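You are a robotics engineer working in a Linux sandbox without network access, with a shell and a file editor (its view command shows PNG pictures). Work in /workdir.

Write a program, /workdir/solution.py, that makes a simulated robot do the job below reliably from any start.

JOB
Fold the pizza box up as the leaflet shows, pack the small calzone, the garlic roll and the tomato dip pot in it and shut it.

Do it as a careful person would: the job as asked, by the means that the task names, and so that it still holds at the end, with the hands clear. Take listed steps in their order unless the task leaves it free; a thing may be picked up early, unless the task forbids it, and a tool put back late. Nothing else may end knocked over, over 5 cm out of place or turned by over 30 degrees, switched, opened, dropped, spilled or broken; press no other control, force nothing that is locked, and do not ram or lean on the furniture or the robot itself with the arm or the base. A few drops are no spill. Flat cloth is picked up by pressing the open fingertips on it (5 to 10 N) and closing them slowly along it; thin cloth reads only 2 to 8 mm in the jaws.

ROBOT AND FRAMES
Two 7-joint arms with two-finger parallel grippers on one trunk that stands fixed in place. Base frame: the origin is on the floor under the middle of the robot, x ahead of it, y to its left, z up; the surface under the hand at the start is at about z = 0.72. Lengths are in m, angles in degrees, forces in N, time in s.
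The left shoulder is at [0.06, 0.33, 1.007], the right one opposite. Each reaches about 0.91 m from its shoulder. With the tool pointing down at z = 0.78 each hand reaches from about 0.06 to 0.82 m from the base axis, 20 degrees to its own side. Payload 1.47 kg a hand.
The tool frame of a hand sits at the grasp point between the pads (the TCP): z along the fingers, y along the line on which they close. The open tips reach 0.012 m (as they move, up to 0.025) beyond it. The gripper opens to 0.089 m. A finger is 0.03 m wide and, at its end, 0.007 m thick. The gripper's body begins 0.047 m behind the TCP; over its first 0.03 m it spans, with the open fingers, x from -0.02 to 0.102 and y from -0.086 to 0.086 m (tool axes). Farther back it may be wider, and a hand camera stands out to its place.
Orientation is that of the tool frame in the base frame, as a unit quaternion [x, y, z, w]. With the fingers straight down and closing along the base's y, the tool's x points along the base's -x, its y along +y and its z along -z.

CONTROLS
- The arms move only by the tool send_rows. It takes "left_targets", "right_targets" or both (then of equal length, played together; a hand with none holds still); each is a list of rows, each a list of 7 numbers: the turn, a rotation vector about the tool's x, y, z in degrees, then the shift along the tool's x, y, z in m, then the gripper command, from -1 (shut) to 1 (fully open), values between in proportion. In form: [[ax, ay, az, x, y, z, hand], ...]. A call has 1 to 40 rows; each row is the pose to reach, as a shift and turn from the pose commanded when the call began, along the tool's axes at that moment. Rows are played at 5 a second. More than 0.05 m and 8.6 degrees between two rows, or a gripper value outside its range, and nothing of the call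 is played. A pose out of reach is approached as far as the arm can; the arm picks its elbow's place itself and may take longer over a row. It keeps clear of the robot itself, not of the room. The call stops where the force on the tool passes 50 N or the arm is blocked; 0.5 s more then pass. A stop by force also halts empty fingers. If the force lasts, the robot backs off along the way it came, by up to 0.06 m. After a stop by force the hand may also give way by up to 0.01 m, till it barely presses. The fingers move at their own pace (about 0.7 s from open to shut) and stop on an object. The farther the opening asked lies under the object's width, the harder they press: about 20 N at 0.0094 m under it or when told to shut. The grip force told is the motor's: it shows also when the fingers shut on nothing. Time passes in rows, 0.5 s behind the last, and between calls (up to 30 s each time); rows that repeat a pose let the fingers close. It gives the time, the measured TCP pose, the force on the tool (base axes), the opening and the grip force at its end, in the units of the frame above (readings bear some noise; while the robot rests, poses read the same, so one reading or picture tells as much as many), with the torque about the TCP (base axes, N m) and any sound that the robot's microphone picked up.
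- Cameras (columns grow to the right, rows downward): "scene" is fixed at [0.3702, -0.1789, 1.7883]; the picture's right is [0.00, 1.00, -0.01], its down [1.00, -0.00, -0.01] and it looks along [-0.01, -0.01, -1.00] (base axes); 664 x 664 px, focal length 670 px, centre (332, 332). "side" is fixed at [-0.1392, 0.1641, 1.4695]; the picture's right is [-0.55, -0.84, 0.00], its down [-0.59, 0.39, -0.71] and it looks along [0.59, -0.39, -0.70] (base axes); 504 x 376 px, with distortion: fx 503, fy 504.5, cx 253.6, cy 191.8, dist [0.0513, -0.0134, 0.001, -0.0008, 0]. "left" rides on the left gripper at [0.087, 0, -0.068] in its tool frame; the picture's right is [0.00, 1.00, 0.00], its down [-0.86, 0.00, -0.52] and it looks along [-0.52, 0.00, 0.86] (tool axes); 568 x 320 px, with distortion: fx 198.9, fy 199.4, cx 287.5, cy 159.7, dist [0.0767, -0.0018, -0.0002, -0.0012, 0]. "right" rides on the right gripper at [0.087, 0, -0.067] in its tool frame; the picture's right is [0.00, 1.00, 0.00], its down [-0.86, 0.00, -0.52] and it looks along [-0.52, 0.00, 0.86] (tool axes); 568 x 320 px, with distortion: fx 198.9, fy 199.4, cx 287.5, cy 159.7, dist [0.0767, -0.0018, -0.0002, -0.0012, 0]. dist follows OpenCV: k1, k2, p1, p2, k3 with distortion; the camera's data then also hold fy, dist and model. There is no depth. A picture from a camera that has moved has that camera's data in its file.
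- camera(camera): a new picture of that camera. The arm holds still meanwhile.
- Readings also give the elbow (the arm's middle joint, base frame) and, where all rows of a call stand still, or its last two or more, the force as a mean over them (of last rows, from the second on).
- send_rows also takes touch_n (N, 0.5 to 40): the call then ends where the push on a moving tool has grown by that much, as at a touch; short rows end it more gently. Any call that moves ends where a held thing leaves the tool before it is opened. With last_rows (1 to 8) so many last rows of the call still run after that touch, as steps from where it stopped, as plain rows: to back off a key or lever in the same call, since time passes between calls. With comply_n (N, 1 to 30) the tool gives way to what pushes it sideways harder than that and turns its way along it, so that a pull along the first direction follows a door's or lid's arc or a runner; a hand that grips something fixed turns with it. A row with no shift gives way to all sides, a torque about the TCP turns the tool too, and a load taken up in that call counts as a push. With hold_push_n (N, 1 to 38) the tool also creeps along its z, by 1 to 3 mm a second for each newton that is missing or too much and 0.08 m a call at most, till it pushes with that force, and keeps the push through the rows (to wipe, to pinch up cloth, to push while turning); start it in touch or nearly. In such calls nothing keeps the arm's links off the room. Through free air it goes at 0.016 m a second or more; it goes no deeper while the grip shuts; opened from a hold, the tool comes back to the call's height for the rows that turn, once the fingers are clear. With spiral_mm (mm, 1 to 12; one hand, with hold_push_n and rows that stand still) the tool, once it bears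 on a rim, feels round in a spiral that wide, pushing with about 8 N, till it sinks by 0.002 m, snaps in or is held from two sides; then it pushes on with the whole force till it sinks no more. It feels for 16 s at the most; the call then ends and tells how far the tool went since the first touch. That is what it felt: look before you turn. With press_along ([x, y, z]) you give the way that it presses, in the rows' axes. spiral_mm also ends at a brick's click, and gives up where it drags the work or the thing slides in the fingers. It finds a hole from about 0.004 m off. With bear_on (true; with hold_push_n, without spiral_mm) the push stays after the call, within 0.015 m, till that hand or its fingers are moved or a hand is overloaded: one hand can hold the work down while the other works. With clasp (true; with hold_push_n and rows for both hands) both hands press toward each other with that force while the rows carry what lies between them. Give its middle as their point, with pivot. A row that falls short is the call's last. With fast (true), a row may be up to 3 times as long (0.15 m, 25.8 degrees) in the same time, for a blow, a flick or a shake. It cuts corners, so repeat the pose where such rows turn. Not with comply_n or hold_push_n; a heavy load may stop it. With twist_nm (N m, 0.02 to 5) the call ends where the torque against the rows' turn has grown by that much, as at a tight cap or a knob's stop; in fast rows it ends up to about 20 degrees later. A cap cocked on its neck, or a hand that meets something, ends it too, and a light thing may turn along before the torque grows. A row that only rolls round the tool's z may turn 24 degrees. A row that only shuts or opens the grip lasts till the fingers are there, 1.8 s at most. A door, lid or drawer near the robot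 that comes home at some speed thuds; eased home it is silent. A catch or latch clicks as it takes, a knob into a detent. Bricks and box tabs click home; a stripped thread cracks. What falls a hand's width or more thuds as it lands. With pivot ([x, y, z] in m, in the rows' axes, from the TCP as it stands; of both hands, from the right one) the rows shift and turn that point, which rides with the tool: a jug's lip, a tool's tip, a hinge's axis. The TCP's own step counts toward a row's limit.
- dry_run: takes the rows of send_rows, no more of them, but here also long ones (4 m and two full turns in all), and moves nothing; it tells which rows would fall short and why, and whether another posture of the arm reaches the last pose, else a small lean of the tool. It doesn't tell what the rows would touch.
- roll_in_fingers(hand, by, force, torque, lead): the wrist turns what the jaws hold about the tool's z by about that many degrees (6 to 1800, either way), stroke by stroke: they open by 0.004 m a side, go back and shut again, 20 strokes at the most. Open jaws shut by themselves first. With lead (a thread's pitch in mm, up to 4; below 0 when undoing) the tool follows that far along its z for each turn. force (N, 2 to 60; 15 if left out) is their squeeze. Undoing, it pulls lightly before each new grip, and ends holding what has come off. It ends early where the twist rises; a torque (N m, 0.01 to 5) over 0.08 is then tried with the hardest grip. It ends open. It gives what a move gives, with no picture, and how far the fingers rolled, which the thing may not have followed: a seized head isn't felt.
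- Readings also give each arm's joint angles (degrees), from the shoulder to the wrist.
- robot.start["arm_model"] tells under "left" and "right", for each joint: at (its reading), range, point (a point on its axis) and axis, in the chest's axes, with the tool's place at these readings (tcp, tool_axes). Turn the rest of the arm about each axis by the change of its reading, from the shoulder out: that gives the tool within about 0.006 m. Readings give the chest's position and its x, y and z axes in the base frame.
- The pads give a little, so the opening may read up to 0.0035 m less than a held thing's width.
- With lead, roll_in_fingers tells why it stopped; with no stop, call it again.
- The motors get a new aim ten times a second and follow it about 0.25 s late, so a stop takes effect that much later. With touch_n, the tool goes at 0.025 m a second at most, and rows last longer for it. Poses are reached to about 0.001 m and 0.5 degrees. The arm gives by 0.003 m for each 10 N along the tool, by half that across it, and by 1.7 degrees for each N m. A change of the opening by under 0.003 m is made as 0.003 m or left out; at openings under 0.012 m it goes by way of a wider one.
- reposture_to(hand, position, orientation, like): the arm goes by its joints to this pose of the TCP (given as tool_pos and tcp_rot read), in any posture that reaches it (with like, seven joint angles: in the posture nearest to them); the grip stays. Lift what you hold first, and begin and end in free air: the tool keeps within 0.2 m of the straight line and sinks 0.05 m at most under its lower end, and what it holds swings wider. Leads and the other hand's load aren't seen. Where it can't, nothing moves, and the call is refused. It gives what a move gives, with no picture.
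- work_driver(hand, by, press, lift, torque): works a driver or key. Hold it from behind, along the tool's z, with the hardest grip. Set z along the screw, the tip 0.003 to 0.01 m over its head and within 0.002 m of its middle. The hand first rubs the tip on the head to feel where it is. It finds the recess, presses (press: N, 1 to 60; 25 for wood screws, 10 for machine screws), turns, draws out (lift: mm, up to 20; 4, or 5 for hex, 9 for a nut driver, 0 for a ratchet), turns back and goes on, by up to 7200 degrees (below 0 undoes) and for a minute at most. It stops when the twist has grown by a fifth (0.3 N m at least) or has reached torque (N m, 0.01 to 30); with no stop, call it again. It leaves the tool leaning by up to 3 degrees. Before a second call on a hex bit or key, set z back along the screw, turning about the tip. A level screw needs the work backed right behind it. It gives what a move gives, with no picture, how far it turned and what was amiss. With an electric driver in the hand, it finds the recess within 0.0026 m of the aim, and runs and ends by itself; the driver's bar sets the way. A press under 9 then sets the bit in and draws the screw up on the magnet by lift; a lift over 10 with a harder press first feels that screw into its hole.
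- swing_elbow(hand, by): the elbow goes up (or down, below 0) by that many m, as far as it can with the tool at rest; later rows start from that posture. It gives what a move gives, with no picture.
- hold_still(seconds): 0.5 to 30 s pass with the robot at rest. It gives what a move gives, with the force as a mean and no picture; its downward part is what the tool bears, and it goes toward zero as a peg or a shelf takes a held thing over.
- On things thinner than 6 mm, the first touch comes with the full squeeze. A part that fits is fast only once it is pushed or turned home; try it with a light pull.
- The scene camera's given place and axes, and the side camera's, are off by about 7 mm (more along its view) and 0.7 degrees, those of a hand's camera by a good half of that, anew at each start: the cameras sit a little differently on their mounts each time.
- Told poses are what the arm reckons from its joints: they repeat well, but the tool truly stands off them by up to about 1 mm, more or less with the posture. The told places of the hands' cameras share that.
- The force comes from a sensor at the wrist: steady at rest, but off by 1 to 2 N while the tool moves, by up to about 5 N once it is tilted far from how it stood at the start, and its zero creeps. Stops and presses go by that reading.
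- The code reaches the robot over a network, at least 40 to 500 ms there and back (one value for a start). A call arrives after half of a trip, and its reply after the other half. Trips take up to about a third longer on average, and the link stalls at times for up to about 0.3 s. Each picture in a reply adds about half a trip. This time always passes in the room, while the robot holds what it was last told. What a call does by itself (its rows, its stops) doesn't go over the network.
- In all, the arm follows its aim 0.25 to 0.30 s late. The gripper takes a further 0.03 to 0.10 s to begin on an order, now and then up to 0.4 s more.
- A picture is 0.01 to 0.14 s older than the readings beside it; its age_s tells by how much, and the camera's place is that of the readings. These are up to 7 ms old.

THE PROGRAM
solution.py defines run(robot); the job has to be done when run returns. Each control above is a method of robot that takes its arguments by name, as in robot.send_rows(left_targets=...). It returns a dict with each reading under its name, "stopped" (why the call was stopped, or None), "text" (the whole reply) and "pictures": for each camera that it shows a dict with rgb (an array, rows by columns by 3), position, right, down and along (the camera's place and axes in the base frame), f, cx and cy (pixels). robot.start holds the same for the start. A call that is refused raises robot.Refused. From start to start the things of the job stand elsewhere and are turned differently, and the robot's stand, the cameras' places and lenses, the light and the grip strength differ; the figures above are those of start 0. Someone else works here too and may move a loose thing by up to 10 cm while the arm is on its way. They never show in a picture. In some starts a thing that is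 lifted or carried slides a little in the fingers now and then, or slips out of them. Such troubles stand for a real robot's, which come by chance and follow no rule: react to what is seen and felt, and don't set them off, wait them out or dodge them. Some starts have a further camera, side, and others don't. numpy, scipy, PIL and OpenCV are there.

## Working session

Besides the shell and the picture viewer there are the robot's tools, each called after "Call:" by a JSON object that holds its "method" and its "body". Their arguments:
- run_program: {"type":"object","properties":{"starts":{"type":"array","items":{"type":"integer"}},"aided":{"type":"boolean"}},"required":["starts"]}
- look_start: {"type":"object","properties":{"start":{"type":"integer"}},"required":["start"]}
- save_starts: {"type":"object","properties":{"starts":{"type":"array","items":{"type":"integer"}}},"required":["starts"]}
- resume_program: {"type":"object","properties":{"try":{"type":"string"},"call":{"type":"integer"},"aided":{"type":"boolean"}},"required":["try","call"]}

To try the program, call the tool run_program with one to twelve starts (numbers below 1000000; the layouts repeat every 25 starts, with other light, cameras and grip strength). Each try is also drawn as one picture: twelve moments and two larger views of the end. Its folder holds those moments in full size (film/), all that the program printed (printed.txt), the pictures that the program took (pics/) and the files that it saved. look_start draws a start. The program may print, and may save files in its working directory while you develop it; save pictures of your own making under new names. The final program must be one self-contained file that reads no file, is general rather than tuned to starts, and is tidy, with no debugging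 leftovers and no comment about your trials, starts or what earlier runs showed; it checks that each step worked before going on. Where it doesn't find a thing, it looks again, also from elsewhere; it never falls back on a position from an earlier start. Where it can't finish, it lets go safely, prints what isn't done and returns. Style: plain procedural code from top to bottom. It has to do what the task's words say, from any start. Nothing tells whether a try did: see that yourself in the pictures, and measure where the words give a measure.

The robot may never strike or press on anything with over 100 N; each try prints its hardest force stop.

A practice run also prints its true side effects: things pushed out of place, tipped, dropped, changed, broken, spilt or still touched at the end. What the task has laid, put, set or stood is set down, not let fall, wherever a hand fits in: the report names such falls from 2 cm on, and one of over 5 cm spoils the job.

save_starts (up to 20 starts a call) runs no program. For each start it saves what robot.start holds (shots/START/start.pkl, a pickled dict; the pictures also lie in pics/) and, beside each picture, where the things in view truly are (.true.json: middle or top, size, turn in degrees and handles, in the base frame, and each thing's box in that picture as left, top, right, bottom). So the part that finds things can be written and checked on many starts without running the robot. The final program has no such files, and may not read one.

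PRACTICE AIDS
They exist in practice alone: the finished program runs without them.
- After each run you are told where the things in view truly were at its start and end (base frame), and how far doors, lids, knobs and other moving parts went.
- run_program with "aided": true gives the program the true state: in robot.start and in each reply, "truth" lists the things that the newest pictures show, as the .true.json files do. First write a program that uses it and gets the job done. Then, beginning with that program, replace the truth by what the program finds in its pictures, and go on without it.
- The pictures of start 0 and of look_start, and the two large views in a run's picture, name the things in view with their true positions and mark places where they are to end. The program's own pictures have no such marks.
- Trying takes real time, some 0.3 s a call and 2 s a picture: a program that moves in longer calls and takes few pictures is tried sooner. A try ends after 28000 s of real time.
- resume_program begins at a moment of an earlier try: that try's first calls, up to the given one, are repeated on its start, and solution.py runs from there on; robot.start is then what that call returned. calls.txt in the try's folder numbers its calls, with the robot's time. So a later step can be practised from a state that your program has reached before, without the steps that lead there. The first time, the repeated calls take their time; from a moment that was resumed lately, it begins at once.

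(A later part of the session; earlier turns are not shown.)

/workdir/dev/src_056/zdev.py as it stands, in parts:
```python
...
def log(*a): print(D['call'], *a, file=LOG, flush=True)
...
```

Call:
{"method": "run_program", "body": {"starts": [2,9,5,3,4,6,8,10], "aided": true}}

```text
start 2: the program ran to its end; ended at 998 s after 617 calls; force stops 1, the hardest at 50 N; side effects: pizza box flap is still touched; picture: runs/058_start2/film.png
truly, at the start (base frame, m): pizza box middle [0.329, -0.142, 0.721], turned 176.0 degrees; small calzone middle [0.5, 0.206, 0.748], turned -73.0 degrees; pizza box inside top [0.329, -0.144, 0.723], turned 176.0 degrees; garlic roll middle [0.385, 0.171, 0.748], turned 107.0 degrees; tomato dip pot middle [0.307, 0.147, 0.748], turned -73.0 degrees; pizza box left side middle [0.454, -0.151, 0.721], turned to 0.0 degrees (shut 90.0, open 0.0); pizza box left back ear middle [0.445, -0.281, 0.721], turned to 0.0 degrees (shut 90.0, open 0.0); serving board middle [0.419, 0.181, 0.726], turned -73.0 degrees; pizza box left front ear middle [0.464, -0.019, 0.721], turned to -0.0 degrees (shut 90.0, open 0.0); pizza box back wall middle [0.32, -0.273, 0.721], turned to -0.0 degrees (shut 90.0, open 0.0); pizza box left lid wing middle [0.427, -0.409, 0.721], turned to 0.0 degrees (shut 90.0, open 0.0); pizza box inner wall middle [0.342, 0.043, 0.721], turned to 0.0 degrees (shut 90.0, open 0.0); pizza box front wall middle [0.338, -0.012, 0.721], turned to -0.0 degrees (shut 90.0, open 0.0); pizza box wall top middle [0.34, 0.016, 0.721], turned to 0.0 degrees (shut 90.0, open 0.0); pizza box lid middle [0.311, -0.398, 0.721], turned to 0.0 degrees (shut 90.0, open 0.0); folded red t-shirt middle [0.379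, 0.442, 0.751], turned -89.0 degrees
truly, at the end (base frame, m): pizza box middle [0.479, 0.069, 0.756], turned 180.0 degrees; small calzone middle [0.504, 0.233, 0.748], turned -87.0 degrees; pizza box inside top [0.479, 0.068, 0.758], turned 180.0 degrees; garlic roll middle [0.384, 0.225, 0.748], turned 94.0 degrees; tomato dip pot middle [0.303, 0.219, 0.748], turned -86.0 degrees; pizza box lid flap middle [0.478, -0.255, 0.923], turned to 62.6 degrees (shut 90.0, open 0.0); pizza box lid middle [0.478, -0.166, 0.856], turned to 4.6 degrees (shut 90.0, open 0.0); pizza box right lid wing middle [0.385, -0.16, 0.874], turned to 99.3 degrees (shut 90.0, open 0.0); pizza box left lid wing middle [0.574, -0.16, 0.874], turned to 95.4 degrees (shut 90.0, open 0.0); pizza box wall top middle [0.479, 0.183, 0.768], turned to 87.2 degrees (shut 90.0, open 0.0); pizza box inner wall middle [0.479, 0.172, 0.747], turned to 91.9 degrees (shut 90.0, open 0.0); pizza box front wall middle [0.479, 0.178, 0.744], turned to 89.4 degrees (shut 90.0, open 0.0); pizza box right front ear middle [0.407, 0.175, 0.745], turned to 89.6 degrees (shut 90.0, open 0.0); pizza box left front ear middle [0.552, 0.175, 0.745], turned to 89.6 degrees (shut 90.0, open 0.0); pizza box right side middle [0.378, 0.077, 0.778], turned to 89.9 degrees (shut 90.0, open 0.0); pizza box left side middle [0.581, 0.077, 0.779], turned to 89.9 degrees (shut 90.0, open 0.0)
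truly, parts that move: pizza box left side turns from 90 (shut) to 0 (open) degrees: 0 at the start, 0 to 157.8 on the way, 89.9 at the end; pizza box left back ear turns from 90 (shut) to 0 (open) degrees: 0 at the start, -68.9 to 150.6 on the way, 88.2 at the end; pizza box left front ear turns from 90 (shut) to 0 (open) degrees: -0 at the start, -69 to 150.9 on the way, 89.6 at the end; pizza box back wall turns from 90 (shut) to 0 (open) degrees: -0 at the start, -0.1 to 6.1 on the way, 3.3 at the end; pizza box left lid wing turns from 90 (shut) to 0 (open) degrees: 0 at the start, 0 to 160.2 on the way, 95.4 at the end; pizza box inner wall turns from 90 (shut) to 0 (open) degrees: 0 at the start, 0 to 109.4 on the way, 91.9 at the end; pizza box front wall turns from 90 (shut) to 0 (open) degrees: -0 at the start, -0 to 90.6 on the way, 89.4 at the end; pizza box wall top turns from 90 (shut) to 0 (open) degrees: 0 at the start, 0 to 97.6 on the way, 87.2 at the end
587 Starting the step again: a move was cut short: stopped in row 1 (left hand): the force on the tool passed its limit at 50 N (the readings are from after the stop); the commanded pose is now the measured one
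614 Stopped: the box was not recognised in the pictures. Not done: raise the back wall and the lid; pack the food; shut the lid

start 9: the program ran to its end; ended at 1078 s after 736 calls; force stops 0; side effects: none; picture: runs/058_start9/film.png
truly, at the start (base frame, m): pizza box middle [0.331, -0.115, 0.721], turned -178.0 degrees; small calzone middle [0.464, 0.233, 0.748], turned -77.0 degrees; pizza box inside top [0.331, -0.117, 0.723], turned -178.0 degrees; garlic roll middle [0.347, 0.206, 0.748], turned 103.0 degrees; tomato dip pot middle [0.267, 0.187, 0.748], turned -77.0 degrees; pizza box left side middle [0.457, -0.11, 0.721], turned to 0.0 degrees (shut 90.0, open 0.0); pizza box left back ear middle [0.461, -0.24, 0.721], turned to 0.0 degrees (shut 90.0, open 0.0); pizza box back wall middle [0.336, -0.246, 0.721], turned to -0.0 degrees (shut 90.0, open 0.0); pizza box left front ear middle [0.452, 0.022, 0.721], turned to -0.0 degrees (shut 90.0, open 0.0); pizza box front wall middle [0.326, 0.016, 0.721], turned to -0.0 degrees (shut 90.0, open 0.0); box leaflet middle [0.728, -0.174, 0.853], turned -106.0 degrees; serving board middle [0.381, 0.214, 0.726], turned -77.0 degrees; pizza box wall top middle [0.325, 0.043, 0.721], turned to 0.0 degrees (shut 90.0, open 0.0); pizza box left lid wing middle [0.457, -0.37, 0.721], turned to 0.0 degrees (shut 90.0, open 0.0); folded red t-shirt middle [0.379, 0.492, 0.751], turned -89.0 degrees; pizza box right side middle [0.205, -0.119, 0.721], turned to 0.0 degrees (shut 90.0, open 0.0)
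truly, at the end (base frame, m): pizza box middle [0.436, 0.005, 0.722], turned 180.0 degrees; small calzone middle [0.464, 0.233, 0.748], turned -77.0 degrees; pizza box inside top [0.436, 0.003, 0.723], turned 180.0 degrees; garlic roll middle [0.347, 0.206, 0.748], turned 103.0 degrees; tomato dip pot middle [0.267, 0.187, 0.748], turned -77.0 degrees; pizza box wall top middle [0.436, 0.108, 0.77], turned to 87.4 degrees (shut 90.0, open 0.0); pizza box left lid wing middle [0.53, -0.255, 0.74], turned to 96.3 degrees (shut 90.0, open 0.0); pizza box lid middle [0.435, -0.251, 0.721], turned to 0.0 degrees (shut 90.0, open 0.0); pizza box front wall middle [0.436, 0.112, 0.746], turned to 89.4 degrees (shut 90.0, open 0.0); pizza box left front ear middle [0.509, 0.108, 0.746], turned to 89.6 degrees (shut 90.0, open 0.0); pizza box inner wall middle [0.436, 0.105, 0.746], turned to 91.8 degrees (shut 90.0, open 0.0); pizza box left back ear middle [0.51, -0.1, 0.745], turned to 87.5 degrees (shut 90.0, open 0.0); serving board middle [0.381, 0.214, 0.726], turned -77.0 degrees; pizza box back wall middle [0.436, -0.126, 0.722], turned to -0.0 degrees (shut 90.0, open 0.0); pizza box right lid wing middle [0.341, -0.254, 0.74], turned to 97.3 degrees (shut 90.0, open 0.0); pizza box right front ear middle [0.364, 0.108, 0.746], turned to 89.6 degrees (shut 90.0, open 0.0)
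truly, parts that move: pizza box left side turns from 90 (shut) to 0 (open) degrees: 0 at the start, 0 to 158.4 on the way, 90 at the end; pizza box left back ear turns from 90 (shut) to 0 (open) degrees: 0 at the start, -70.9 to 150.4 on the way, 87.5 at the end; pizza box back wall turns from 90 (shut) to 0 (open) degrees: -0 at the start, -0.1 to 0.5 on the way, -0 at the end; pizza box left front ear turns from 90 (shut) to 0 (open) degrees: -0 at the start, -70.9 to 154.3 on the way, 89.6 at the end; pizza box front wall turns from 90 (shut) to 0 (open) degrees: -0 at the start, -0 to 90.6 on the way, 89.4 at the end; pizza box wall top turns from 90 (shut) to 0 (open) degrees: 0 at the start, 0 to 97.9 on the way, 87.4 at the end; pizza box left lid wing turns from 90 (shut) to 0 (open) degrees: 0 at the start, 0 to 161.7 on the way, 96.3 at the end; pizza box right side turns from 90 (shut) to 0 (open) degrees: 0 at the start, 0 to 158.7 on the way, 89.9 at the end
619 Starting the step again: the box was not recognised in the pictures
655 Starting the step again: the box was not recognised in the pictures
690 Starting the step again: the box was not recognised in the pictures
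725 Starting the step again: the box was not recognised in the pictures
734 Stopped: the flap does not stay up. Not done: fold the lid's wings and flap up; raise the back wall and the lid; pack the food; shut the lid

start 5: the program ran to its end; ended at 1732 s after 894 calls; force stops 0; side effects: small calzone was let fall 5 cm into its place; picture: runs/058_start5/film.png
truly, at the start (base frame, m): pizza box middle [0.377, -0.135, 0.721], turned -162.0 degrees; small calzone middle [0.433, 0.199, 0.748], turned -107.0 degrees; pizza box inside top [0.377, -0.137, 0.723], turned -162.0 degrees; garlic roll middle [0.318, 0.233, 0.748], turned 73.0 degrees; tomato dip pot middle [0.24, 0.257, 0.748], turned -107.0 degrees; pizza box left side middle [0.496, -0.095, 0.721], turned to 0.0 degrees (shut 90.0, open 0.0); box leaflet middle [0.696, -0.1, 0.853], turned -83.0 degrees; pizza box left front ear middle [0.454, 0.03, 0.721], turned to -0.0 degrees (shut 90.0, open 0.0); folded red t-shirt middle [0.38, 0.492, 0.751], turned -89.0 degrees; pizza box front wall middle [0.335, -0.011, 0.721], turned to -0.0 degrees (shut 90.0, open 0.0); pizza box left back ear middle [0.537, -0.219, 0.721], turned to 0.0 degrees (shut 90.0, open 0.0); pizza box back wall middle [0.418, -0.259, 0.721], turned to 0.0 degrees (shut 90.0, open 0.0); serving board middle [0.352, 0.223, 0.726], turned -107.0 degrees; pizza box wall top middle [0.327, 0.015, 0.721], turned to -0.0 degrees (shut 90.0, open 0.0); folded red t-shirt middle [0.388, 0.497, 0.73], turned -91.0 degrees; pizza box inner wall middle [0.318, 0.041, 0.721], turned to 0.0 degrees (shut 90.0, open 0.0)
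truly, at the end (base frame, m): pizza box middle [0.422, 0.01, 0.721], turned -176.0 degrees; small calzone middle [0.425, -0.035, 0.739], turned -86.0 degrees; pizza box inside top [0.422, 0.008, 0.723], turned -176.0 degrees; garlic roll middle [0.459, 0.051, 0.739], turned 33.0 degrees; tomato dip pot middle [0.381, 0.044, 0.739], turned -58.0 degrees; pizza box wall top middle [0.414, 0.113, 0.77], turned to 87.2 degrees (shut 90.0, open 0.0); pizza box left front ear middle [0.486, 0.118, 0.746], turned to 89.6 degrees (shut 90.0, open 0.0); pizza box front wall middle [0.414, 0.116, 0.746], turned to 89.4 degrees (shut 90.0, open 0.0); pizza box inner wall middle [0.414, 0.109, 0.746], turned to 91.9 degrees (shut 90.0, open 0.0); pizza box lid flap middle [0.415, 0.104, 0.747], turned to 86.3 degrees (shut 90.0, open 0.0); serving board middle [0.352, 0.223, 0.726], turned -107.0 degrees; pizza box right front ear middle [0.342, 0.107, 0.746], turned to 89.6 degrees (shut 90.0, open 0.0); pizza box lid middle [0.423, 0.002, 0.768], turned to 93.4 degrees (shut 90.0, open 0.0); pizza box left lid wing middle [0.517, 0.013, 0.749], turned to 96.1 degrees (shut 90.0, open 0.0); pizza box left side middle [0.523, 0.017, 0.746], turned to 89.9 degrees (shut 90.0, open 0.0); pizza box right lid wing middle [0.329, -0.002, 0.749], turned to 99.0 degrees (shut 90.0, open 0.0)
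truly, parts that move: pizza box left side turns from 90 (shut) to 0 (open) degrees: 0 at the start, 0 to 158.4 on the way, 89.9 at the end; pizza box left front ear turns from 90 (shut) to 0 (open) degrees: -0 at the start, -70.8 to 150.7 on the way, 89.6 at the end; pizza box front wall turns from 90 (shut) to 0 (open) degrees: -0 at the start, -0 to 90.6 on the way, 89.4 at the end; pizza box left back ear turns from 90 (shut) to 0 (open) degrees: 0 at the start, -70.7 to 149.9 on the way, 89.4 at the end; pizza box back wall turns from 90 (shut) to 0 (open) degrees: 0 at the start, -0.1 to 90.5 on the way, 87.4 at the end; pizza box wall top turns from 90 (shut) to 0 (open) degrees: -0 at the start, -0 to 97.9 on the way, 87.2 at the end; pizza box inner wall turns from 90 (shut) to 0 (open) degrees: 0 at the start, 0 to 109.5 on the way, 91.9 at the end; pizza box right side turns from 90 (shut) to 0 (open) degrees: 0 at the start, 0 to 159 on the way, 89.9 at the end
728 Starting the step again: a move was cut short: stopped in row 16 (left hand): the held thing left the tool; the commanded pose is now the measured one
894 The box is folded, packed and shut.

start 3: the program ran to its end; ended at 1634 s after 997 calls; force stops 0; side effects: none; picture: runs/058_start3/film.png
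truly, at the start (base frame, m): pizza box middle [0.468, -0.197, 0.721], turned 173.0 degrees; small calzone middle [0.567, 0.119, 0.748], turned -108.0 degrees; pizza box inside top [0.468, -0.198, 0.723], turned 173.0 degrees; garlic roll middle [0.453, 0.155, 0.748], turned 72.0 degrees; tomato dip pot middle [0.375, 0.18, 0.748], turned -108.0 degrees; serving board middle [0.486, 0.145, 0.726], turned -108.0 degrees; pizza box left side middle [0.593, -0.212, 0.721], turned to 0.0 degrees (shut 90.0, open 0.0); pizza box back wall middle [0.453, -0.327, 0.721], turned to 0.0 degrees (shut 90.0, open 0.0); pizza box right side middle [0.344, -0.182, 0.721], turned to 0.0 degrees (shut 90.0, open 0.0); pizza box left back ear middle [0.577, -0.341, 0.721], turned to 0.0 degrees (shut 90.0, open 0.0); pizza box front wall middle [0.484, -0.067, 0.721], turned to -0.0 degrees (shut 90.0, open 0.0); pizza box wall top middle [0.487, -0.04, 0.721], turned to -0.0 degrees (shut 90.0, open 0.0); pizza box right back ear middle [0.328, -0.311, 0.721], turned to 0.0 degrees (shut 90.0, open 0.0); pizza box inner wall middle [0.491, -0.013, 0.721], turned to 0.0 degrees (shut 90.0, open 0.0); pizza box left front ear middle [0.609, -0.08, 0.721], turned to -0.0 degrees (shut 90.0, open 0.0); pizza box right front ear middle [0.36, -0.05, 0.721], turned to -0.0 degrees (shut 90.0, open 0.0)
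truly, at the end (base frame, m): pizza box middle [0.437, -0.069, 0.721], turned 180.0 degrees; small calzone middle [0.436, -0.115, 0.739], turned -90.0 degrees; pizza box inside top [0.437, -0.071, 0.723], turned 180.0 degrees; garlic roll middle [0.477, -0.033, 0.739], turned 27.0 degrees; tomato dip pot middle [0.398, -0.032, 0.739], turned -63.0 degrees; pizza box wall top middle [0.437, 0.034, 0.77], turned to 88.2 degrees (shut 90.0, open 0.0); serving board middle [0.486, 0.145, 0.726], turned -108.0 degrees; pizza box front wall middle [0.438, 0.037, 0.746], turned to 89.4 degrees (shut 90.0, open 0.0); pizza box left front ear middle [0.51, 0.034, 0.746], turned to 89.6 degrees (shut 90.0, open 0.0); pizza box lid flap middle [0.437, 0.026, 0.75], turned to 87.1 degrees (shut 90.0, open 0.0); pizza box inner wall middle [0.437, 0.03, 0.746], turned to 91.0 degrees (shut 90.0, open 0.0); pizza box right front ear middle [0.365, 0.034, 0.745], turned to 89.6 degrees (shut 90.0, open 0.0); pizza box lid middle [0.437, -0.077, 0.77], turned to 92.5 degrees (shut 90.0, open 0.0); pizza box left lid wing middle [0.532, -0.074, 0.751], turned to 96.4 degrees (shut 90.0, open 0.0); pizza box left side middle [0.538, -0.07, 0.746], turned to 89.9 degrees (shut 90.0, open 0.0); pizza box right lid wing middle [0.343, -0.073, 0.751], turned to 98.4 degrees (shut 90.0, open 0.0)
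truly, parts that move: pizza box left side turns from 90 (shut) to 0 (open) degrees: 0 at the start, 0 to 157.8 on the way, 89.9 at the end; pizza box back wall turns from 90 (shut) to 0 (open) degrees: 0 at the start, -0.1 to 90.5 on the way, 87.4 at the end; pizza box right side turns from 90 (shut) to 0 (open) degrees: 0 at the start, 0 to 159.5 on the way, 90 at the end; pizza box left back ear turns from 90 (shut) to 0 (open) degrees: 0 at the start, -68.7 to 149.7 on the way, 89.4 at the end; pizza box front wall turns from 90 (shut) to 0 (open) degrees: -0 at the start, -0 to 90.6 on the way, 89.4 at the end; pizza box wall top turns from 90 (shut) to 0 (open) degrees: -0 at the start, -0 to 98 on the way, 88.2 at the end; pizza box right back ear turns from 90 (shut) to 0 (open) degrees: 0 at the start, -74.2 to 148 on the way, 89.4 at the end; pizza box inner wall turns from 90 (shut) to 0 (open) degrees: 0 at the start, 0 to 109.1 on the way, 91 at the end
273 Starting the step again: the box could not be shifted to a free place
997 The box is folded, packed and shut.

start 4: the program ran to its end; ended at 1511 s after 775 calls; force stops 0; side effects: none; picture: runs/058_start4/film.png
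truly, at the start (base frame, m): pizza box middle [0.474, -0.188, 0.721], turned 177.0 degrees; small calzone middle [0.319, 0.138, 0.748], turned 106.0 degrees; pizza box inside top [0.474, -0.189, 0.723], turned 177.0 degrees; garlic roll middle [0.435, 0.171, 0.748], turned -74.0 degrees; tomato dip pot middle [0.514, 0.193, 0.748], turned 106.0 degrees; serving board middle [0.401, 0.161, 0.726], turned 106.0 degrees; pizza box right side middle [0.348, -0.181, 0.721], turned to 0.0 degrees (shut 90.0, open 0.0); pizza box front wall middle [0.481, -0.057, 0.721], turned to -0.0 degrees (shut 90.0, open 0.0); pizza box back wall middle [0.466, -0.318, 0.721], turned to -0.0 degrees (shut 90.0, open 0.0); pizza box right front ear middle [0.356, -0.048, 0.721], turned to -0.0 degrees (shut 90.0, open 0.0); pizza box right back ear middle [0.341, -0.311, 0.721], turned to 0.0 degrees (shut 90.0, open 0.0); pizza box wall top middle [0.483, -0.03, 0.721], turned to 0.0 degrees (shut 90.0, open 0.0); pizza box inner wall middle [0.484, -0.003, 0.721], turned to 0.0 degrees (shut 90.0, open 0.0); pizza box left side middle [0.599, -0.195, 0.721], turned to 0.0 degrees (shut 90.0, open 0.0); pizza box left front ear middle [0.607, -0.063, 0.721], turned to -0.0 degrees (shut 90.0, open 0.0); folded red t-shirt middle [0.429, 0.392, 0.751], turned -89.0 degrees
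truly, at the end (base frame, m): pizza box middle [0.437, -0.087, 0.721], turned -179.0 degrees; pizza box wall top middle [0.436, 0.016, 0.77], turned to 87.5 degrees (shut 90.0, open 0.0); pizza box front wall middle [0.436, 0.019, 0.746], turned to 89.4 degrees (shut 90.0, open 0.0); pizza box lid flap middle [0.436, 0.008, 0.752], turned to 87.5 degrees (shut 90.0, open 0.0); serving board middle [0.401, 0.161, 0.726], turned 106.0 degrees; pizza box left front ear middle [0.508, 0.017, 0.745], turned to 89.6 degrees (shut 90.0, open 0.0); pizza box inner wall middle [0.436, 0.012, 0.746], turned to 91.6 degrees (shut 90.0, open 0.0); pizza box lid middle [0.437, -0.095, 0.771], turned to 92.0 degrees (shut 90.0, open 0.0); pizza box left lid wing middle [0.533, -0.09, 0.752], turned to 95.4 degrees (shut 90.0, open 0.0); pizza box left side middle [0.539, -0.086, 0.746], turned to 90.3 degrees (shut 90.0, open 0.0); pizza box right lid wing middle [0.343, -0.092, 0.752], turned to 98.0 degrees (shut 90.0, open 0.0); folded red t-shirt middle [0.429, 0.392, 0.751], turned -89.0 degrees; pizza box right side middle [0.336, -0.089, 0.746], turned to 89.9 degrees (shut 90.0, open 0.0); folded red t-shirt middle [0.438, 0.397, 0.73], turned -91.0 degrees; pizza box back wall middle [0.438, -0.195, 0.746], turned to 87.3 degrees (shut 90.0, open 0.0); pizza box left back ear middle [0.513, -0.19, 0.745], turned to 89.4 degrees (shut 90.0, open 0.0)
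truly, parts that move: pizza box right side turns from 90 (shut) to 0 (open) degrees: 0 at the start, 0 to 158.9 on the way, 89.9 at the end; pizza box front wall turns from 90 (shut) to 0 (open) degrees: -0 at the start, -0 to 90.6 on the way, 89.4 at the end; pizza box back wall turns from 90 (shut) to 0 (open) degrees: -0 at the start, -0.1 to 90.5 on the way, 87.3 at the end; pizza box right front ear turns from 90 (shut) to 0 (open) degrees: -0 at the start, -72.4 to 150.2 on the way, 89.6 at the end; pizza box right back ear turns from 90 (shut) to 0 (open) degrees: 0 at the start, -72.4 to 147.4 on the way, 89.4 at the end; pizza box wall top turns from 90 (shut) to 0 (open) degrees: 0 at the start, 0 to 97.9 on the way, 87.5 at the end; pizza box inner wall turns from 90 (shut) to 0 (open) degrees: 0 at the start, 0 to 109.3 on the way, 91.6 at the end; pizza box left side turns from 90 (shut) to 0 (open) degrees: 0 at the start, 0 to 156.8 on the way, 90.3 at the end
775 The box is folded, packed and shut.

start 6: the program ran to its end; ended at 1361 s after 841 calls; force stops 0; side effects: none; picture: runs/058_start6/film.png
truly, at the start (base frame, m): pizza box middle [0.343, -0.137, 0.721], turned -177.0 degrees; small calzone middle [0.51, 0.233, 0.748], turned -86.0 degrees; pizza box inside top [0.344, -0.139, 0.723], turned -177.0 degrees; garlic roll middle [0.39, 0.224, 0.748], turned 94.0 degrees; tomato dip pot middle [0.308, 0.218, 0.748], turned -86.0 degrees; pizza box left side middle [0.469, -0.131, 0.721], turned to 0.0 degrees (shut 90.0, open 0.0); serving board middle [0.425, 0.227, 0.726], turned -86.0 degrees; pizza box left front ear middle [0.462, 0.001, 0.721], turned to -0.0 degrees (shut 90.0, open 0.0); pizza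 box front wall middle [0.337, -0.007, 0.721], turned to -0.0 degrees (shut 90.0, open 0.0); pizza box wall top middle [0.335, 0.021, 0.721], turned to 0.0 degrees (shut 90.0, open 0.0); pizza box left back ear middle [0.475, -0.261, 0.721], turned to 0.0 degrees (shut 90.0, open 0.0); pizza box inner wall middle [0.334, 0.048, 0.721], turned to 0.0 degrees (shut 90.0, open 0.0); pizza box back wall middle [0.35, -0.268, 0.721], turned to -0.0 degrees (shut 90.0, open 0.0); folded red t-shirt middle [0.379, 0.492, 0.751], turned -89.0 degrees; pizza box right side middle [0.218, -0.144, 0.721], turned to 0.0 degrees (shut 90.0, open 0.0); pizza box right front ear middle [0.211, -0.011, 0.721], turned to -0.0 degrees (shut 90.0, open 0.0)
truly, at the end (base frame, m): pizza box middle [0.437, 0.01, 0.721], turned -180.0 degrees; small calzone middle [0.435, -0.033, 0.739], turned -89.0 degrees; pizza box inside top [0.437, 0.009, 0.723], turned -180.0 degrees; garlic roll middle [0.476, 0.05, 0.739], turned 51.0 degrees; tomato dip pot middle [0.398, 0.051, 0.739], turned -38.0 degrees; pizza box wall top middle [0.436, 0.114, 0.77], turned to 87.7 degrees (shut 90.0, open 0.0); serving board middle [0.425, 0.227, 0.726], turned -86.0 degrees; pizza box front wall middle [0.436, 0.117, 0.746], turned to 89.4 degrees (shut 90.0, open 0.0); pizza box left front ear middle [0.508, 0.114, 0.746], turned to 89.6 degrees (shut 90.0, open 0.0); pizza box lid flap middle [0.436, 0.106, 0.75], turned to 87.1 degrees (shut 90.0, open 0.0); pizza box inner wall middle [0.436, 0.11, 0.746], turned to 91.4 degrees (shut 90.0, open 0.0); pizza box right front ear middle [0.364, 0.113, 0.745], turned to 89.6 degrees (shut 90.0, open 0.0); pizza box lid middle [0.437, 0.003, 0.77],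 turned to 92.5 degrees (shut 90.0, open 0.0); pizza box left lid wing middle [0.532, 0.007, 0.751], turned to 95.9 degrees (shut 90.0, open 0.0); pizza box left side middle [0.538, 0.011, 0.746], turned to 89.9 degrees (shut 90.0, open 0.0); pizza box right lid wing middle [0.342, 0.006, 0.751], turned to 98.4 degrees (shut 90.0, open 0.0)
truly, parts that move: pizza box left side turns from 90 (shut) to 0 (open) degrees: 0 at the start, 0 to 158.2 on the way, 89.9 at the end; pizza box left front ear turns from 90 (shut) to 0 (open) degrees: -0 at the start, -70.2 to 148.3 on the way, 89.6 at the end; pizza box front wall turns from 90 (shut) to 0 (open) degrees: -0 at the start, -0 to 90.6 on the way, 89.4 at the end; pizza box wall top turns from 90 (shut) to 0 (open) degrees: 0 at the start, 0 to 98 on the way, 87.7 at the end; pizza box left back ear turns from 90 (shut) to 0 (open) degrees: 0 at the start, -70.2 to 149.3 on the way, 89.4 at the end; pizza box inner wall turns from 90 (shut) to 0 (open) degrees: 0 at the start, 0 to 109 on the way, 91.4 at the end; pizza box back wall turns from 90 (shut) to 0 (open) degrees: -0 at the start, -0.1 to 90.5 on the way, 87.4 at the end; pizza box right side turns from 90 (shut) to 0 (open) degrees: 0 at the start, 0 to 158.2 on the way, 90.4 at the end
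683 Starting the step again: a move was cut short: stopped in row 1 (left hand): the held thing left the tool; the commanded pose is now the measured one
765 Starting the step again: a move was cut short: stopped in row 3 (left hand): the held thing left the tool; the commanded pose is now the measured one
841 The box is folded, packed and shut.

start 8: the program ran to its end; ended at 1557 s after 833 calls; force stops 0; side effects: none; picture: runs/058_start8/film.png
truly, at the start (base frame, m): pizza box middle [0.417, -0.244, 0.721], turned 176.0 degrees; small calzone middle [0.431, 0.129, 0.748], turned 110.0 degrees; pizza box inside top [0.416, -0.246, 0.723], turned 176.0 degrees; garlic roll middle [0.544, 0.17, 0.748], turned -70.0 degrees; tomato dip pot middle [0.621, 0.199, 0.748], turned 110.0 degrees; serving board middle [0.511, 0.158, 0.726], turned 110.0 degrees; pizza box right side middle [0.291, -0.235, 0.721], turned to 0.0 degrees (shut 90.0, open 0.0); pizza box back wall middle [0.407, -0.374, 0.721], turned to 0.0 degrees (shut 90.0, open 0.0); pizza box front wall middle [0.426, -0.113, 0.721], turned to -0.0 degrees (shut 90.0, open 0.0); pizza box left side middle [0.542, -0.253, 0.721], turned to 0.0 degrees (shut 90.0, open 0.0); pizza box inner wall middle [0.43, -0.059, 0.721], turned to 0.0 degrees (shut 90.0, open 0.0); pizza box right back ear middle [0.282, -0.365, 0.721], turned to 0.0 degrees (shut 90.0, open 0.0); pizza box wall top middle [0.428, -0.086, 0.721], turned to -0.0 degrees (shut 90.0, open 0.0); pizza box right front ear middle [0.301, -0.103, 0.721], turned to -0.0 degrees (shut 90.0, open 0.0); pizza box left back ear middle [0.532, -0.383, 0.721], turned to 0.0 degrees (shut 90.0, open 0.0); pizza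 box left front ear middle [0.551, -0.121, 0.721], turned to -0.0 degrees (shut 90.0, open 0.0)
truly, at the end (base frame, m): pizza box middle [0.438, -0.064, 0.721], turned -180.0 degrees; pizza box inside top [0.438, -0.066, 0.723], turned -180.0 degrees; garlic roll middle [0.4, -0.023, 0.739], turned -24.0 degrees; tomato dip pot middle [0.477, -0.024, 0.739], turned 68.0 degrees; pizza box wall top middle [0.437, 0.04, 0.77], turned to 87.0 degrees (shut 90.0, open 0.0); serving board middle [0.511, 0.158, 0.726], turned 110.0 degrees; pizza box lid flap middle [0.437, 0.031, 0.753], turned to 87.8 degrees (shut 90.0, open 0.0); pizza box front wall middle [0.437, 0.043, 0.746], turned to 89.4 degrees (shut 90.0, open 0.0); pizza box left front ear middle [0.51, 0.04, 0.746], turned to 89.6 degrees (shut 90.0, open 0.0); pizza box inner wall middle [0.437, 0.036, 0.746], turned to 92.2 degrees (shut 90.0, open 0.0); pizza box right front ear middle [0.365, 0.039, 0.746], turned to 89.6 degrees (shut 90.0, open 0.0); pizza box lid middle [0.438, -0.071, 0.771], turned to 91.6 degrees (shut 90.0, open 0.0); pizza box left lid wing middle [0.533, -0.067, 0.753], turned to 96.0 degrees (shut 90.0, open 0.0); pizza box left side middle [0.539, -0.064, 0.746], turned to 89.9 degrees (shut 90.0, open 0.0); pizza box right lid wing middle [0.343, -0.068, 0.753], turned to 98.3 degrees (shut 90.0, open 0.0); pizza box right side middle [0.336, -0.064, 0.746], turned to 89.9 degrees (shut 90.0, open 0.0)
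truly, parts that move: pizza box right side turns from 90 (shut) to 0 (open) degrees: 0 at the start, 0 to 158.8 on the way, 89.9 at the end; pizza box back wall turns from 90 (shut) to 0 (open) degrees: 0 at the start, -0.1 to 90.5 on the way, 87.3 at the end; pizza box front wall turns from 90 (shut) to 0 (open) degrees: -0 at the start, -0.1 to 90.6 on the way, 89.4 at the end; pizza box left side turns from 90 (shut) to 0 (open) degrees: 0 at the start, 0 to 158.5 on the way, 89.9 at the end; pizza box inner wall turns from 90 (shut) to 0 (open) degrees: 0 at the start, 0 to 109.2 on the way, 92.2 at the end; pizza box right back ear turns from 90 (shut) to 0 (open) degrees: 0 at the start, -72.1 to 149.1 on the way, 89.4 at the end; pizza box wall top turns from 90 (shut) to 0 (open) degrees: -0 at the start, -0 to 98 on the way, 87 at the end; pizza box right front ear turns from 90 (shut) to 0 (open) degrees: -0 at the start, -72.2 to 148.5 on the way, 89.6 at the end
645 Starting the step again: a move was cut short: stopped in row 1 (left hand): the held thing left the tool; the commanded pose is now the measured one
725 Starting the step again: a move was cut short: stopped in row 5 (left hand): the held thing left the tool; the commanded pose is now the measured one
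762 Starting the step again: the dip pot has slipped out
833 The box is folded, packed and shut.

start 10: the program ran to its end; ended at 1423 s after 895 calls; force stops 2, the hardest at 52 N; side effects: none; picture: runs/058_start10/film.png
truly, at the start (base frame, m): pizza box middle [0.458, -0.191, 0.721], turned 152.0 degrees; small calzone middle [0.364, 0.143, 0.748], turned 107.0 degrees; pizza box inside top [0.457, -0.192, 0.723], turned 152.0 degrees; garlic roll middle [0.479, 0.177, 0.748], turned -73.0 degrees; tomato dip pot middle [0.557, 0.201, 0.748], turned 107.0 degrees; serving board middle [0.445, 0.167, 0.726], turned 107.0 degrees; pizza box right side middle [0.346, -0.133, 0.721], turned to 0.0 degrees (shut 90.0, open 0.0); pizza box right front ear middle [0.408, -0.016, 0.721], turned to -0.0 degrees (shut 90.0, open 0.0); pizza box back wall middle [0.397, -0.307, 0.721], turned to -0.0 degrees (shut 90.0, open 0.0); pizza box right back ear middle [0.286, -0.248, 0.721], turned to 0.0 degrees (shut 90.0, open 0.0); pizza box front wall middle [0.518, -0.075, 0.721], turned to -0.0 degrees (shut 90.0, open 0.0); pizza box left side middle [0.569, -0.249, 0.721], turned to 0.0 degrees (shut 90.0, open 0.0); pizza box inner wall middle [0.543, -0.027, 0.721], turned to 0.0 degrees (shut 90.0, open 0.0); folded red t-shirt middle [0.429, 0.442, 0.751], turned -89.0 degrees; pizza box wall top middle [0.531, -0.051, 0.721], turned to 0.0 degrees (shut 90.0, open 0.0); pizza box left back ear middle [0.509, -0.364, 0.721], turned to 0.0 degrees (shut 90.0, open 0.0)
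truly, at the end (base frame, m): pizza box middle [0.444, -0.014, 0.721], turned -178.0 degrees; small calzone middle [0.444, -0.057, 0.739], turned 93.0 degrees; pizza box inside top [0.444, -0.015, 0.723], turned -178.0 degrees; garlic roll middle [0.404, 0.026, 0.739], turned -26.0 degrees; tomato dip pot middle [0.48, 0.028, 0.739], turned 64.0 degrees; pizza box wall top middle [0.44, 0.09, 0.77], turned to 86.7 degrees (shut 90.0, open 0.0); serving board middle [0.445, 0.172, 0.726], turned 105.0 degrees; pizza box front wall middle [0.44, 0.093, 0.746], turned to 89.4 degrees (shut 90.0, open 0.0); pizza box left front ear middle [0.511, 0.093, 0.745], turned to 89.6 degrees (shut 90.0, open 0.0); pizza box inner wall middle [0.44, 0.086, 0.746], turned to 92.4 degrees (shut 90.0, open 0.0); pizza box right front ear middle [0.368, 0.087, 0.745], turned to 89.6 degrees (shut 90.0, open 0.0); pizza box lid flap middle [0.446, -0.065, 0.96], turned to 48.6 degrees (shut 90.0, open 0.0); pizza box left side middle [0.545, -0.009, 0.746], turned to 91.6 degrees (shut 90.0, open 0.0); folded red t-shirt middle [0.429, 0.442, 0.751], turned -89.0 degrees; pizza box lid middle [0.449, -0.116, 0.857], turned to 54.7 degrees (shut 90.0, open 0.0); pizza box left lid wing middle [0.543, -0.093, 0.854], turned to 95.7 degrees (shut 90.0, open 0.0)
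truly, parts that move: pizza box right side turns from 90 (shut) to 0 (open) degrees: 0 at the start, 0 to 158.7 on the way, 91.6 at the end; pizza box right front ear turns from 90 (shut) to 0 (open) degrees: -0 at the start, -71.9 to 150 on the way, 89.6 at the end; pizza box back wall turns from 90 (shut) to 0 (open) degrees: -0 at the start, -0.1 to 90.5 on the way, 54 at the end; pizza box right back ear turns from 90 (shut) to 0 (open) degrees: 0 at the start, -71.9 to 149.7 on the way, 88.9 at the end; pizza box front wall turns from 90 (shut) to 0 (open) degrees: -0 at the start, -0 to 90.6 on the way, 89.4 at the end; pizza box left side turns from 90 (shut) to 0 (open) degrees: 0 at the start, 0 to 158 on the way, 91.6 at the end; pizza box inner wall turns from 90 (shut) to 0 (open) degrees: 0 at the start, 0 to 109.4 on the way, 92.4 at the end; pizza box wall top turns from 90 (shut) to 0 (open) degrees: 0 at the start, 0 to 97.9 on the way, 86.7 at the end
733 Starting the step again: a move was cut short: stopped in row 1 (left hand): the held thing left the tool; the commanded pose is now the measured one
862 Starting the step again: a move was cut short: stopped in row 39 (right hand): the force on the tool passed its limit at 52 N (the readings are from after the stop); the commanded pose is now the measured one
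882 Starting the step again: a move was cut short: stopped in row 38 (right hand): the force on the tool passed its limit at 52 N (the readings are from after the stop); the commanded pose is now the measured one
892 Stopped: the lid does not stay shut. Not done: shut the lid
```

```bash
cd /workdir; for a in "5 715 760" "6 672 686" "6 750 767" "8 632 647" "8 715 727" "8 750 763" "10 722 735"; do set -- $a; echo "== $1"; W=130 dev/lg.sh 058_start$1/ $2 $3 "SPOT|rise|travel|LOCATE" 2>/dev/null || true; done 2>&1 | head -5; cat > dev/lg.sh <<'E'
#!/bin/bash
# lg.sh RUN FROM TO [grep -v pattern]
d=/workdir/runs/$1; [ -d $d ] || d=$(ls -d /workdir/runs/$1* | head -1)
awk -v a=$2 -v b=$3 '$1>=a && $1<=b' $d/log.txt | grep -vE "${4:-press_to}" | sed -E 's/ (l|r)\[[^]]*\] F(\[[^]]*\]) w0.0 g[0-9.]*/ H\2/; s/ w0.0 g[0-9.]*//; s/\[ +/[/g; s/ +/ /g; s/^([0-9]+) [a-z_<>]*>/\1 /' | cut -c1-${W:-170}
E
for a in "5 720 745" "6 678 684" "6 757 766" "8 640 646" "8 720 726" "8 756 763" "10 728 734"; do set -- $a; echo "== $1"; W=110 dev/lg.sh 058_start$1 $2 $3 "rise|travel|LOCATE|PRINT"; done
```

```text
== 5
== 6
== 6
== 8
== 8
== 5
720 grip_gently l*[25. 189.8 15.1] F[-0.1 -0.6 0.7] w53.5 
721 grip_gently l*[24.9 189.8 15. ] F[-0.1 -0.6 0.8] w53.1 g0.9 
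722 grip_gently l*[25. 189.8 15. ] F[0.1 -0.5 1.1] w52.5 g2.3 
723 grip_gently l*[24.9 189.8 15.2] F[-0.2 -0.5 1.1] w52.5 g4.0 
724 pick_up l*[24.4 189.9 70.5] F[-0.2 -0.7 -0.2] w52.1 g2.6 
728 carry_to l*[0.3 -42.5 71. ] F[-0. -0.4 0.9] w50.5 nbe=88
728 ! stopped in row 16 (left hand): the held thing left the tool; the commanded pose is now the measured one
729 release_food l*[0.3 -41.9 74.8] F[0.1 -0.5 0.8] w66.3 
732 SPOT calzone 0.31 [0.43 -0.001 0. ] 0.012 err[5. 38.] z0.019 yaw-86.0 tilt0
734 SPOT calzone 0.89 [0.43 -0.037 184. ] 0.012 err[5. 2.] z0.019 yaw-86.0 tilt0
734 SPOT calzone 0.91 [0.426 -0.039 184. ] 0.003 err[1. 0.] z0.019 yaw-86.0 tilt0
739 SPOT calzone 0.89 [0.428 -0.039 184. ] 0.003 err[3. 0.] z0.019 yaw-86.0 tilt0
740 pick_up l*[-0.5 -47.5 6.3] F[-0. -0.4 0.8] w68.0 
741 pick_up l*[-0.4 -47.6 9.4] F[-0. -0.3 0.7] w68.0 
742 grip_gently l*[-0.4 -47.6 6.8] F[-0. -0.4 0.7] w56.8 
743 grip_gently l*[-0.4 -47.6 6.8] F[0.1 -0.4 0.7] w56.8 
744 grip_gently l*[-0.4 -47.6 6.5] F[0.1 -0.4 0.7] w55.4 
745 grip_gently l*[-0.4 -47.6 6.4] F[-0. -0.3 0.6] w54.8 
== 6
678 grip_gently l*[-44.4 216.7 15. ] F[0.1 0.2 0.1] w52.4 g0.6 
679 grip_gently l*[-44.4 216.7 15. ] F[-0.1 0.1 0.1] w51.7 g0.5 
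680 grip_gently l*[-44.4 216.7 15. ] F[-0.2 0.1 0.3] w51.3 g0.6 
681 grip_gently l*[-44.4 216.6 14.9] F[-0.2 0.3 0.9] w50.3 g1.4 
682 grip_gently l*[-44.3 216.6 14.2] F[-0.5 -0.1 1.9] w48.3 g13.5 
683 pick_up l*[-44.2 216.6 20.7] F[-0.1 0.4 -0.1] w50.0 g1.0 
683 ! stopped in row 1 (left hand): the held thing left the tool; the commanded pose is now the measured one
684 release_food l*[-44.2 216.7 23.9] F[-0.2 0.2 0.2] w66.0 
== 6
757 grip_gently l*[-126. 211.3 15.5] F[-0.2 0.1 0. ] w54.7 
758 grip_gently l*[-126. 211.3 15.3] F[-0.2 0.1 -0.2] w53.7 
759 grip_gently l*[-126. 211.3 15.1] F[-0.2 0.1 -0.1] w52.4 
760 grip_gently l*[-126. 211.3 15.1] F[-0.3 0.1 -0.1] w52.4 
761 grip_gently l*[-126. 211.3 15.1] F[-0.2 0.2 0. ] w52.4 g0.9 
762 grip_gently l*[-126. 211.3 16.4] F[-0.2 0.1 -0.2] w58.1 g1.7 
762 ! stopped in row 3 (left hand): the held thing left the tool; the commanded pose is now the measured one
763 grip_gently l*[-126.1 211.3 14.5] F[-0.1 0. 0.1] w52.4 g3.0 
763 ! stopped in row 2 (left hand): the held thing left the tool; the commanded pose is now the measured one
764 grip_gently l*[-126.1 211.4 14.7] F[-0.2 0.2 0.9] w52.4 g10.3 
764 ! stopped in row 1 (left hand): the held thing left the tool; the commanded pose is now the measured one
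765 pick_up l*[-126.9 211.2 36.6] F[-0.4 0.4 -0.8] w52.4 g17.3 
765 ! stopped in row 3 (left hand): the held thing left the tool; the commanded pose is now the measured one
766 set_down l*[-126.4 211.2 27.9] F[-0.1 0.4 0.6] w52.4 g27.0 
== 8
640 grip_gently l*[109.4 233.6 14.5] F[-0.3 0.4 0.3] w53.9 
641 grip_gently l*[109.4 233.6 14.4] F[-0.3 0.4 0.4] w53.3 
642 grip_gently l*[109.4 233.6 14.4] F[-0.1 0.2 0.4] w53.3 
643 grip_gently l*[109.4 233.6 14.3] F[-0.4 0.3 0.7] w52.4 
644 grip_gently l*[109.4 233.4 14.5] F[-1. 0.5 2.1] w48.0 g14.4 
645 pick_up l*[110. 233.5 21.4] F[-0.6 0.5 0. ] w52.1 g0.4 
645 ! stopped in row 1 (left hand): the held thing left the tool; the commanded pose is now the measured one
646 release_food l*[109.6 233.6 24.4] F[-0.4 0.1 0.2] w66.0 
== 8
720 grip_gently l*[184.8 262.5 15.4] F[-0.6 -0.3 0.1] w52.7 
721 grip_gently l*[184.8 262.4 15.3] F[-0.8 -0.2 0.1] w52.4 g0.6 
722 grip_gently l*[184.8 262.5 15.3] F[-0.6 -0.1 0.3] w52.4 g1.6 
723 grip_gently l*[184.8 262.4 15.6] F[-0.6 -0.2 0.2] w52.4 g2.7 
723 ! stopped in row 3 (left hand): the held thing left the tool; the commanded pose is now the measured one
724 grip_gently l*[184.9 262.3 15.8] F[-0.9 -0.1 2.3] w52.4 g25.0 
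725 pick_up l*[185.1 263.3 48.1] F[-0.5 0. 0.1] w51.5 g1.2 
725 ! stopped in row 5 (left hand): the held thing left the tool; the commanded pose is now the measured one
726 set_down l*[185.4 263.3 40.2] F[0.1 -0.2 -0.4] w52.1 g16.4 
== 8
758 carry_to l*[38.6 39. 70.1] F[-0.3 -0.7 0.6] w50.8 
762 carry_to l*[38.6 38.9 70.5] F[-0. -0.3 0.5] w50.8 
763 release_food l*[38.6 39. 73.5] F[-0. -0.4 0.4] w65.7 
== 10
728 grip_gently l*[43.2 221.6 14.7] F[-0.2 0.3 0.4] w49.7 g1.2 
729 grip_gently l*[43.1 221.6 14.4] F[-0.5 0.5 1.1] w49.7 g4.5 
729 ! stopped in row 3 (left hand): the held thing left the tool; the commanded pose is now the measured one
730 grip_gently l*[43.1 221.6 14.4] F[-0.6 0.5 1.5] w48.4 g2.0 
731 grip_gently l*[43. 221.7 14.7] F[-0.6 0.5 1.4] w47.6 g2.3 
732 grip_gently l*[43.6 221.5 13.9] F[-0.5 0.6 2. ] w44.9 g15.8 
733 pick_up l*[43.6 221.5 19.9] F[-0.4 0.2 0.1] w48.4 g4.9 
733 ! stopped in row 1 (left hand): the held thing left the tool; the commanded pose is now the measured one
734 set_down l*[43.6 221.7 14.1] F[-0.5 0.2 0.3] w47.2 g1.9 
```

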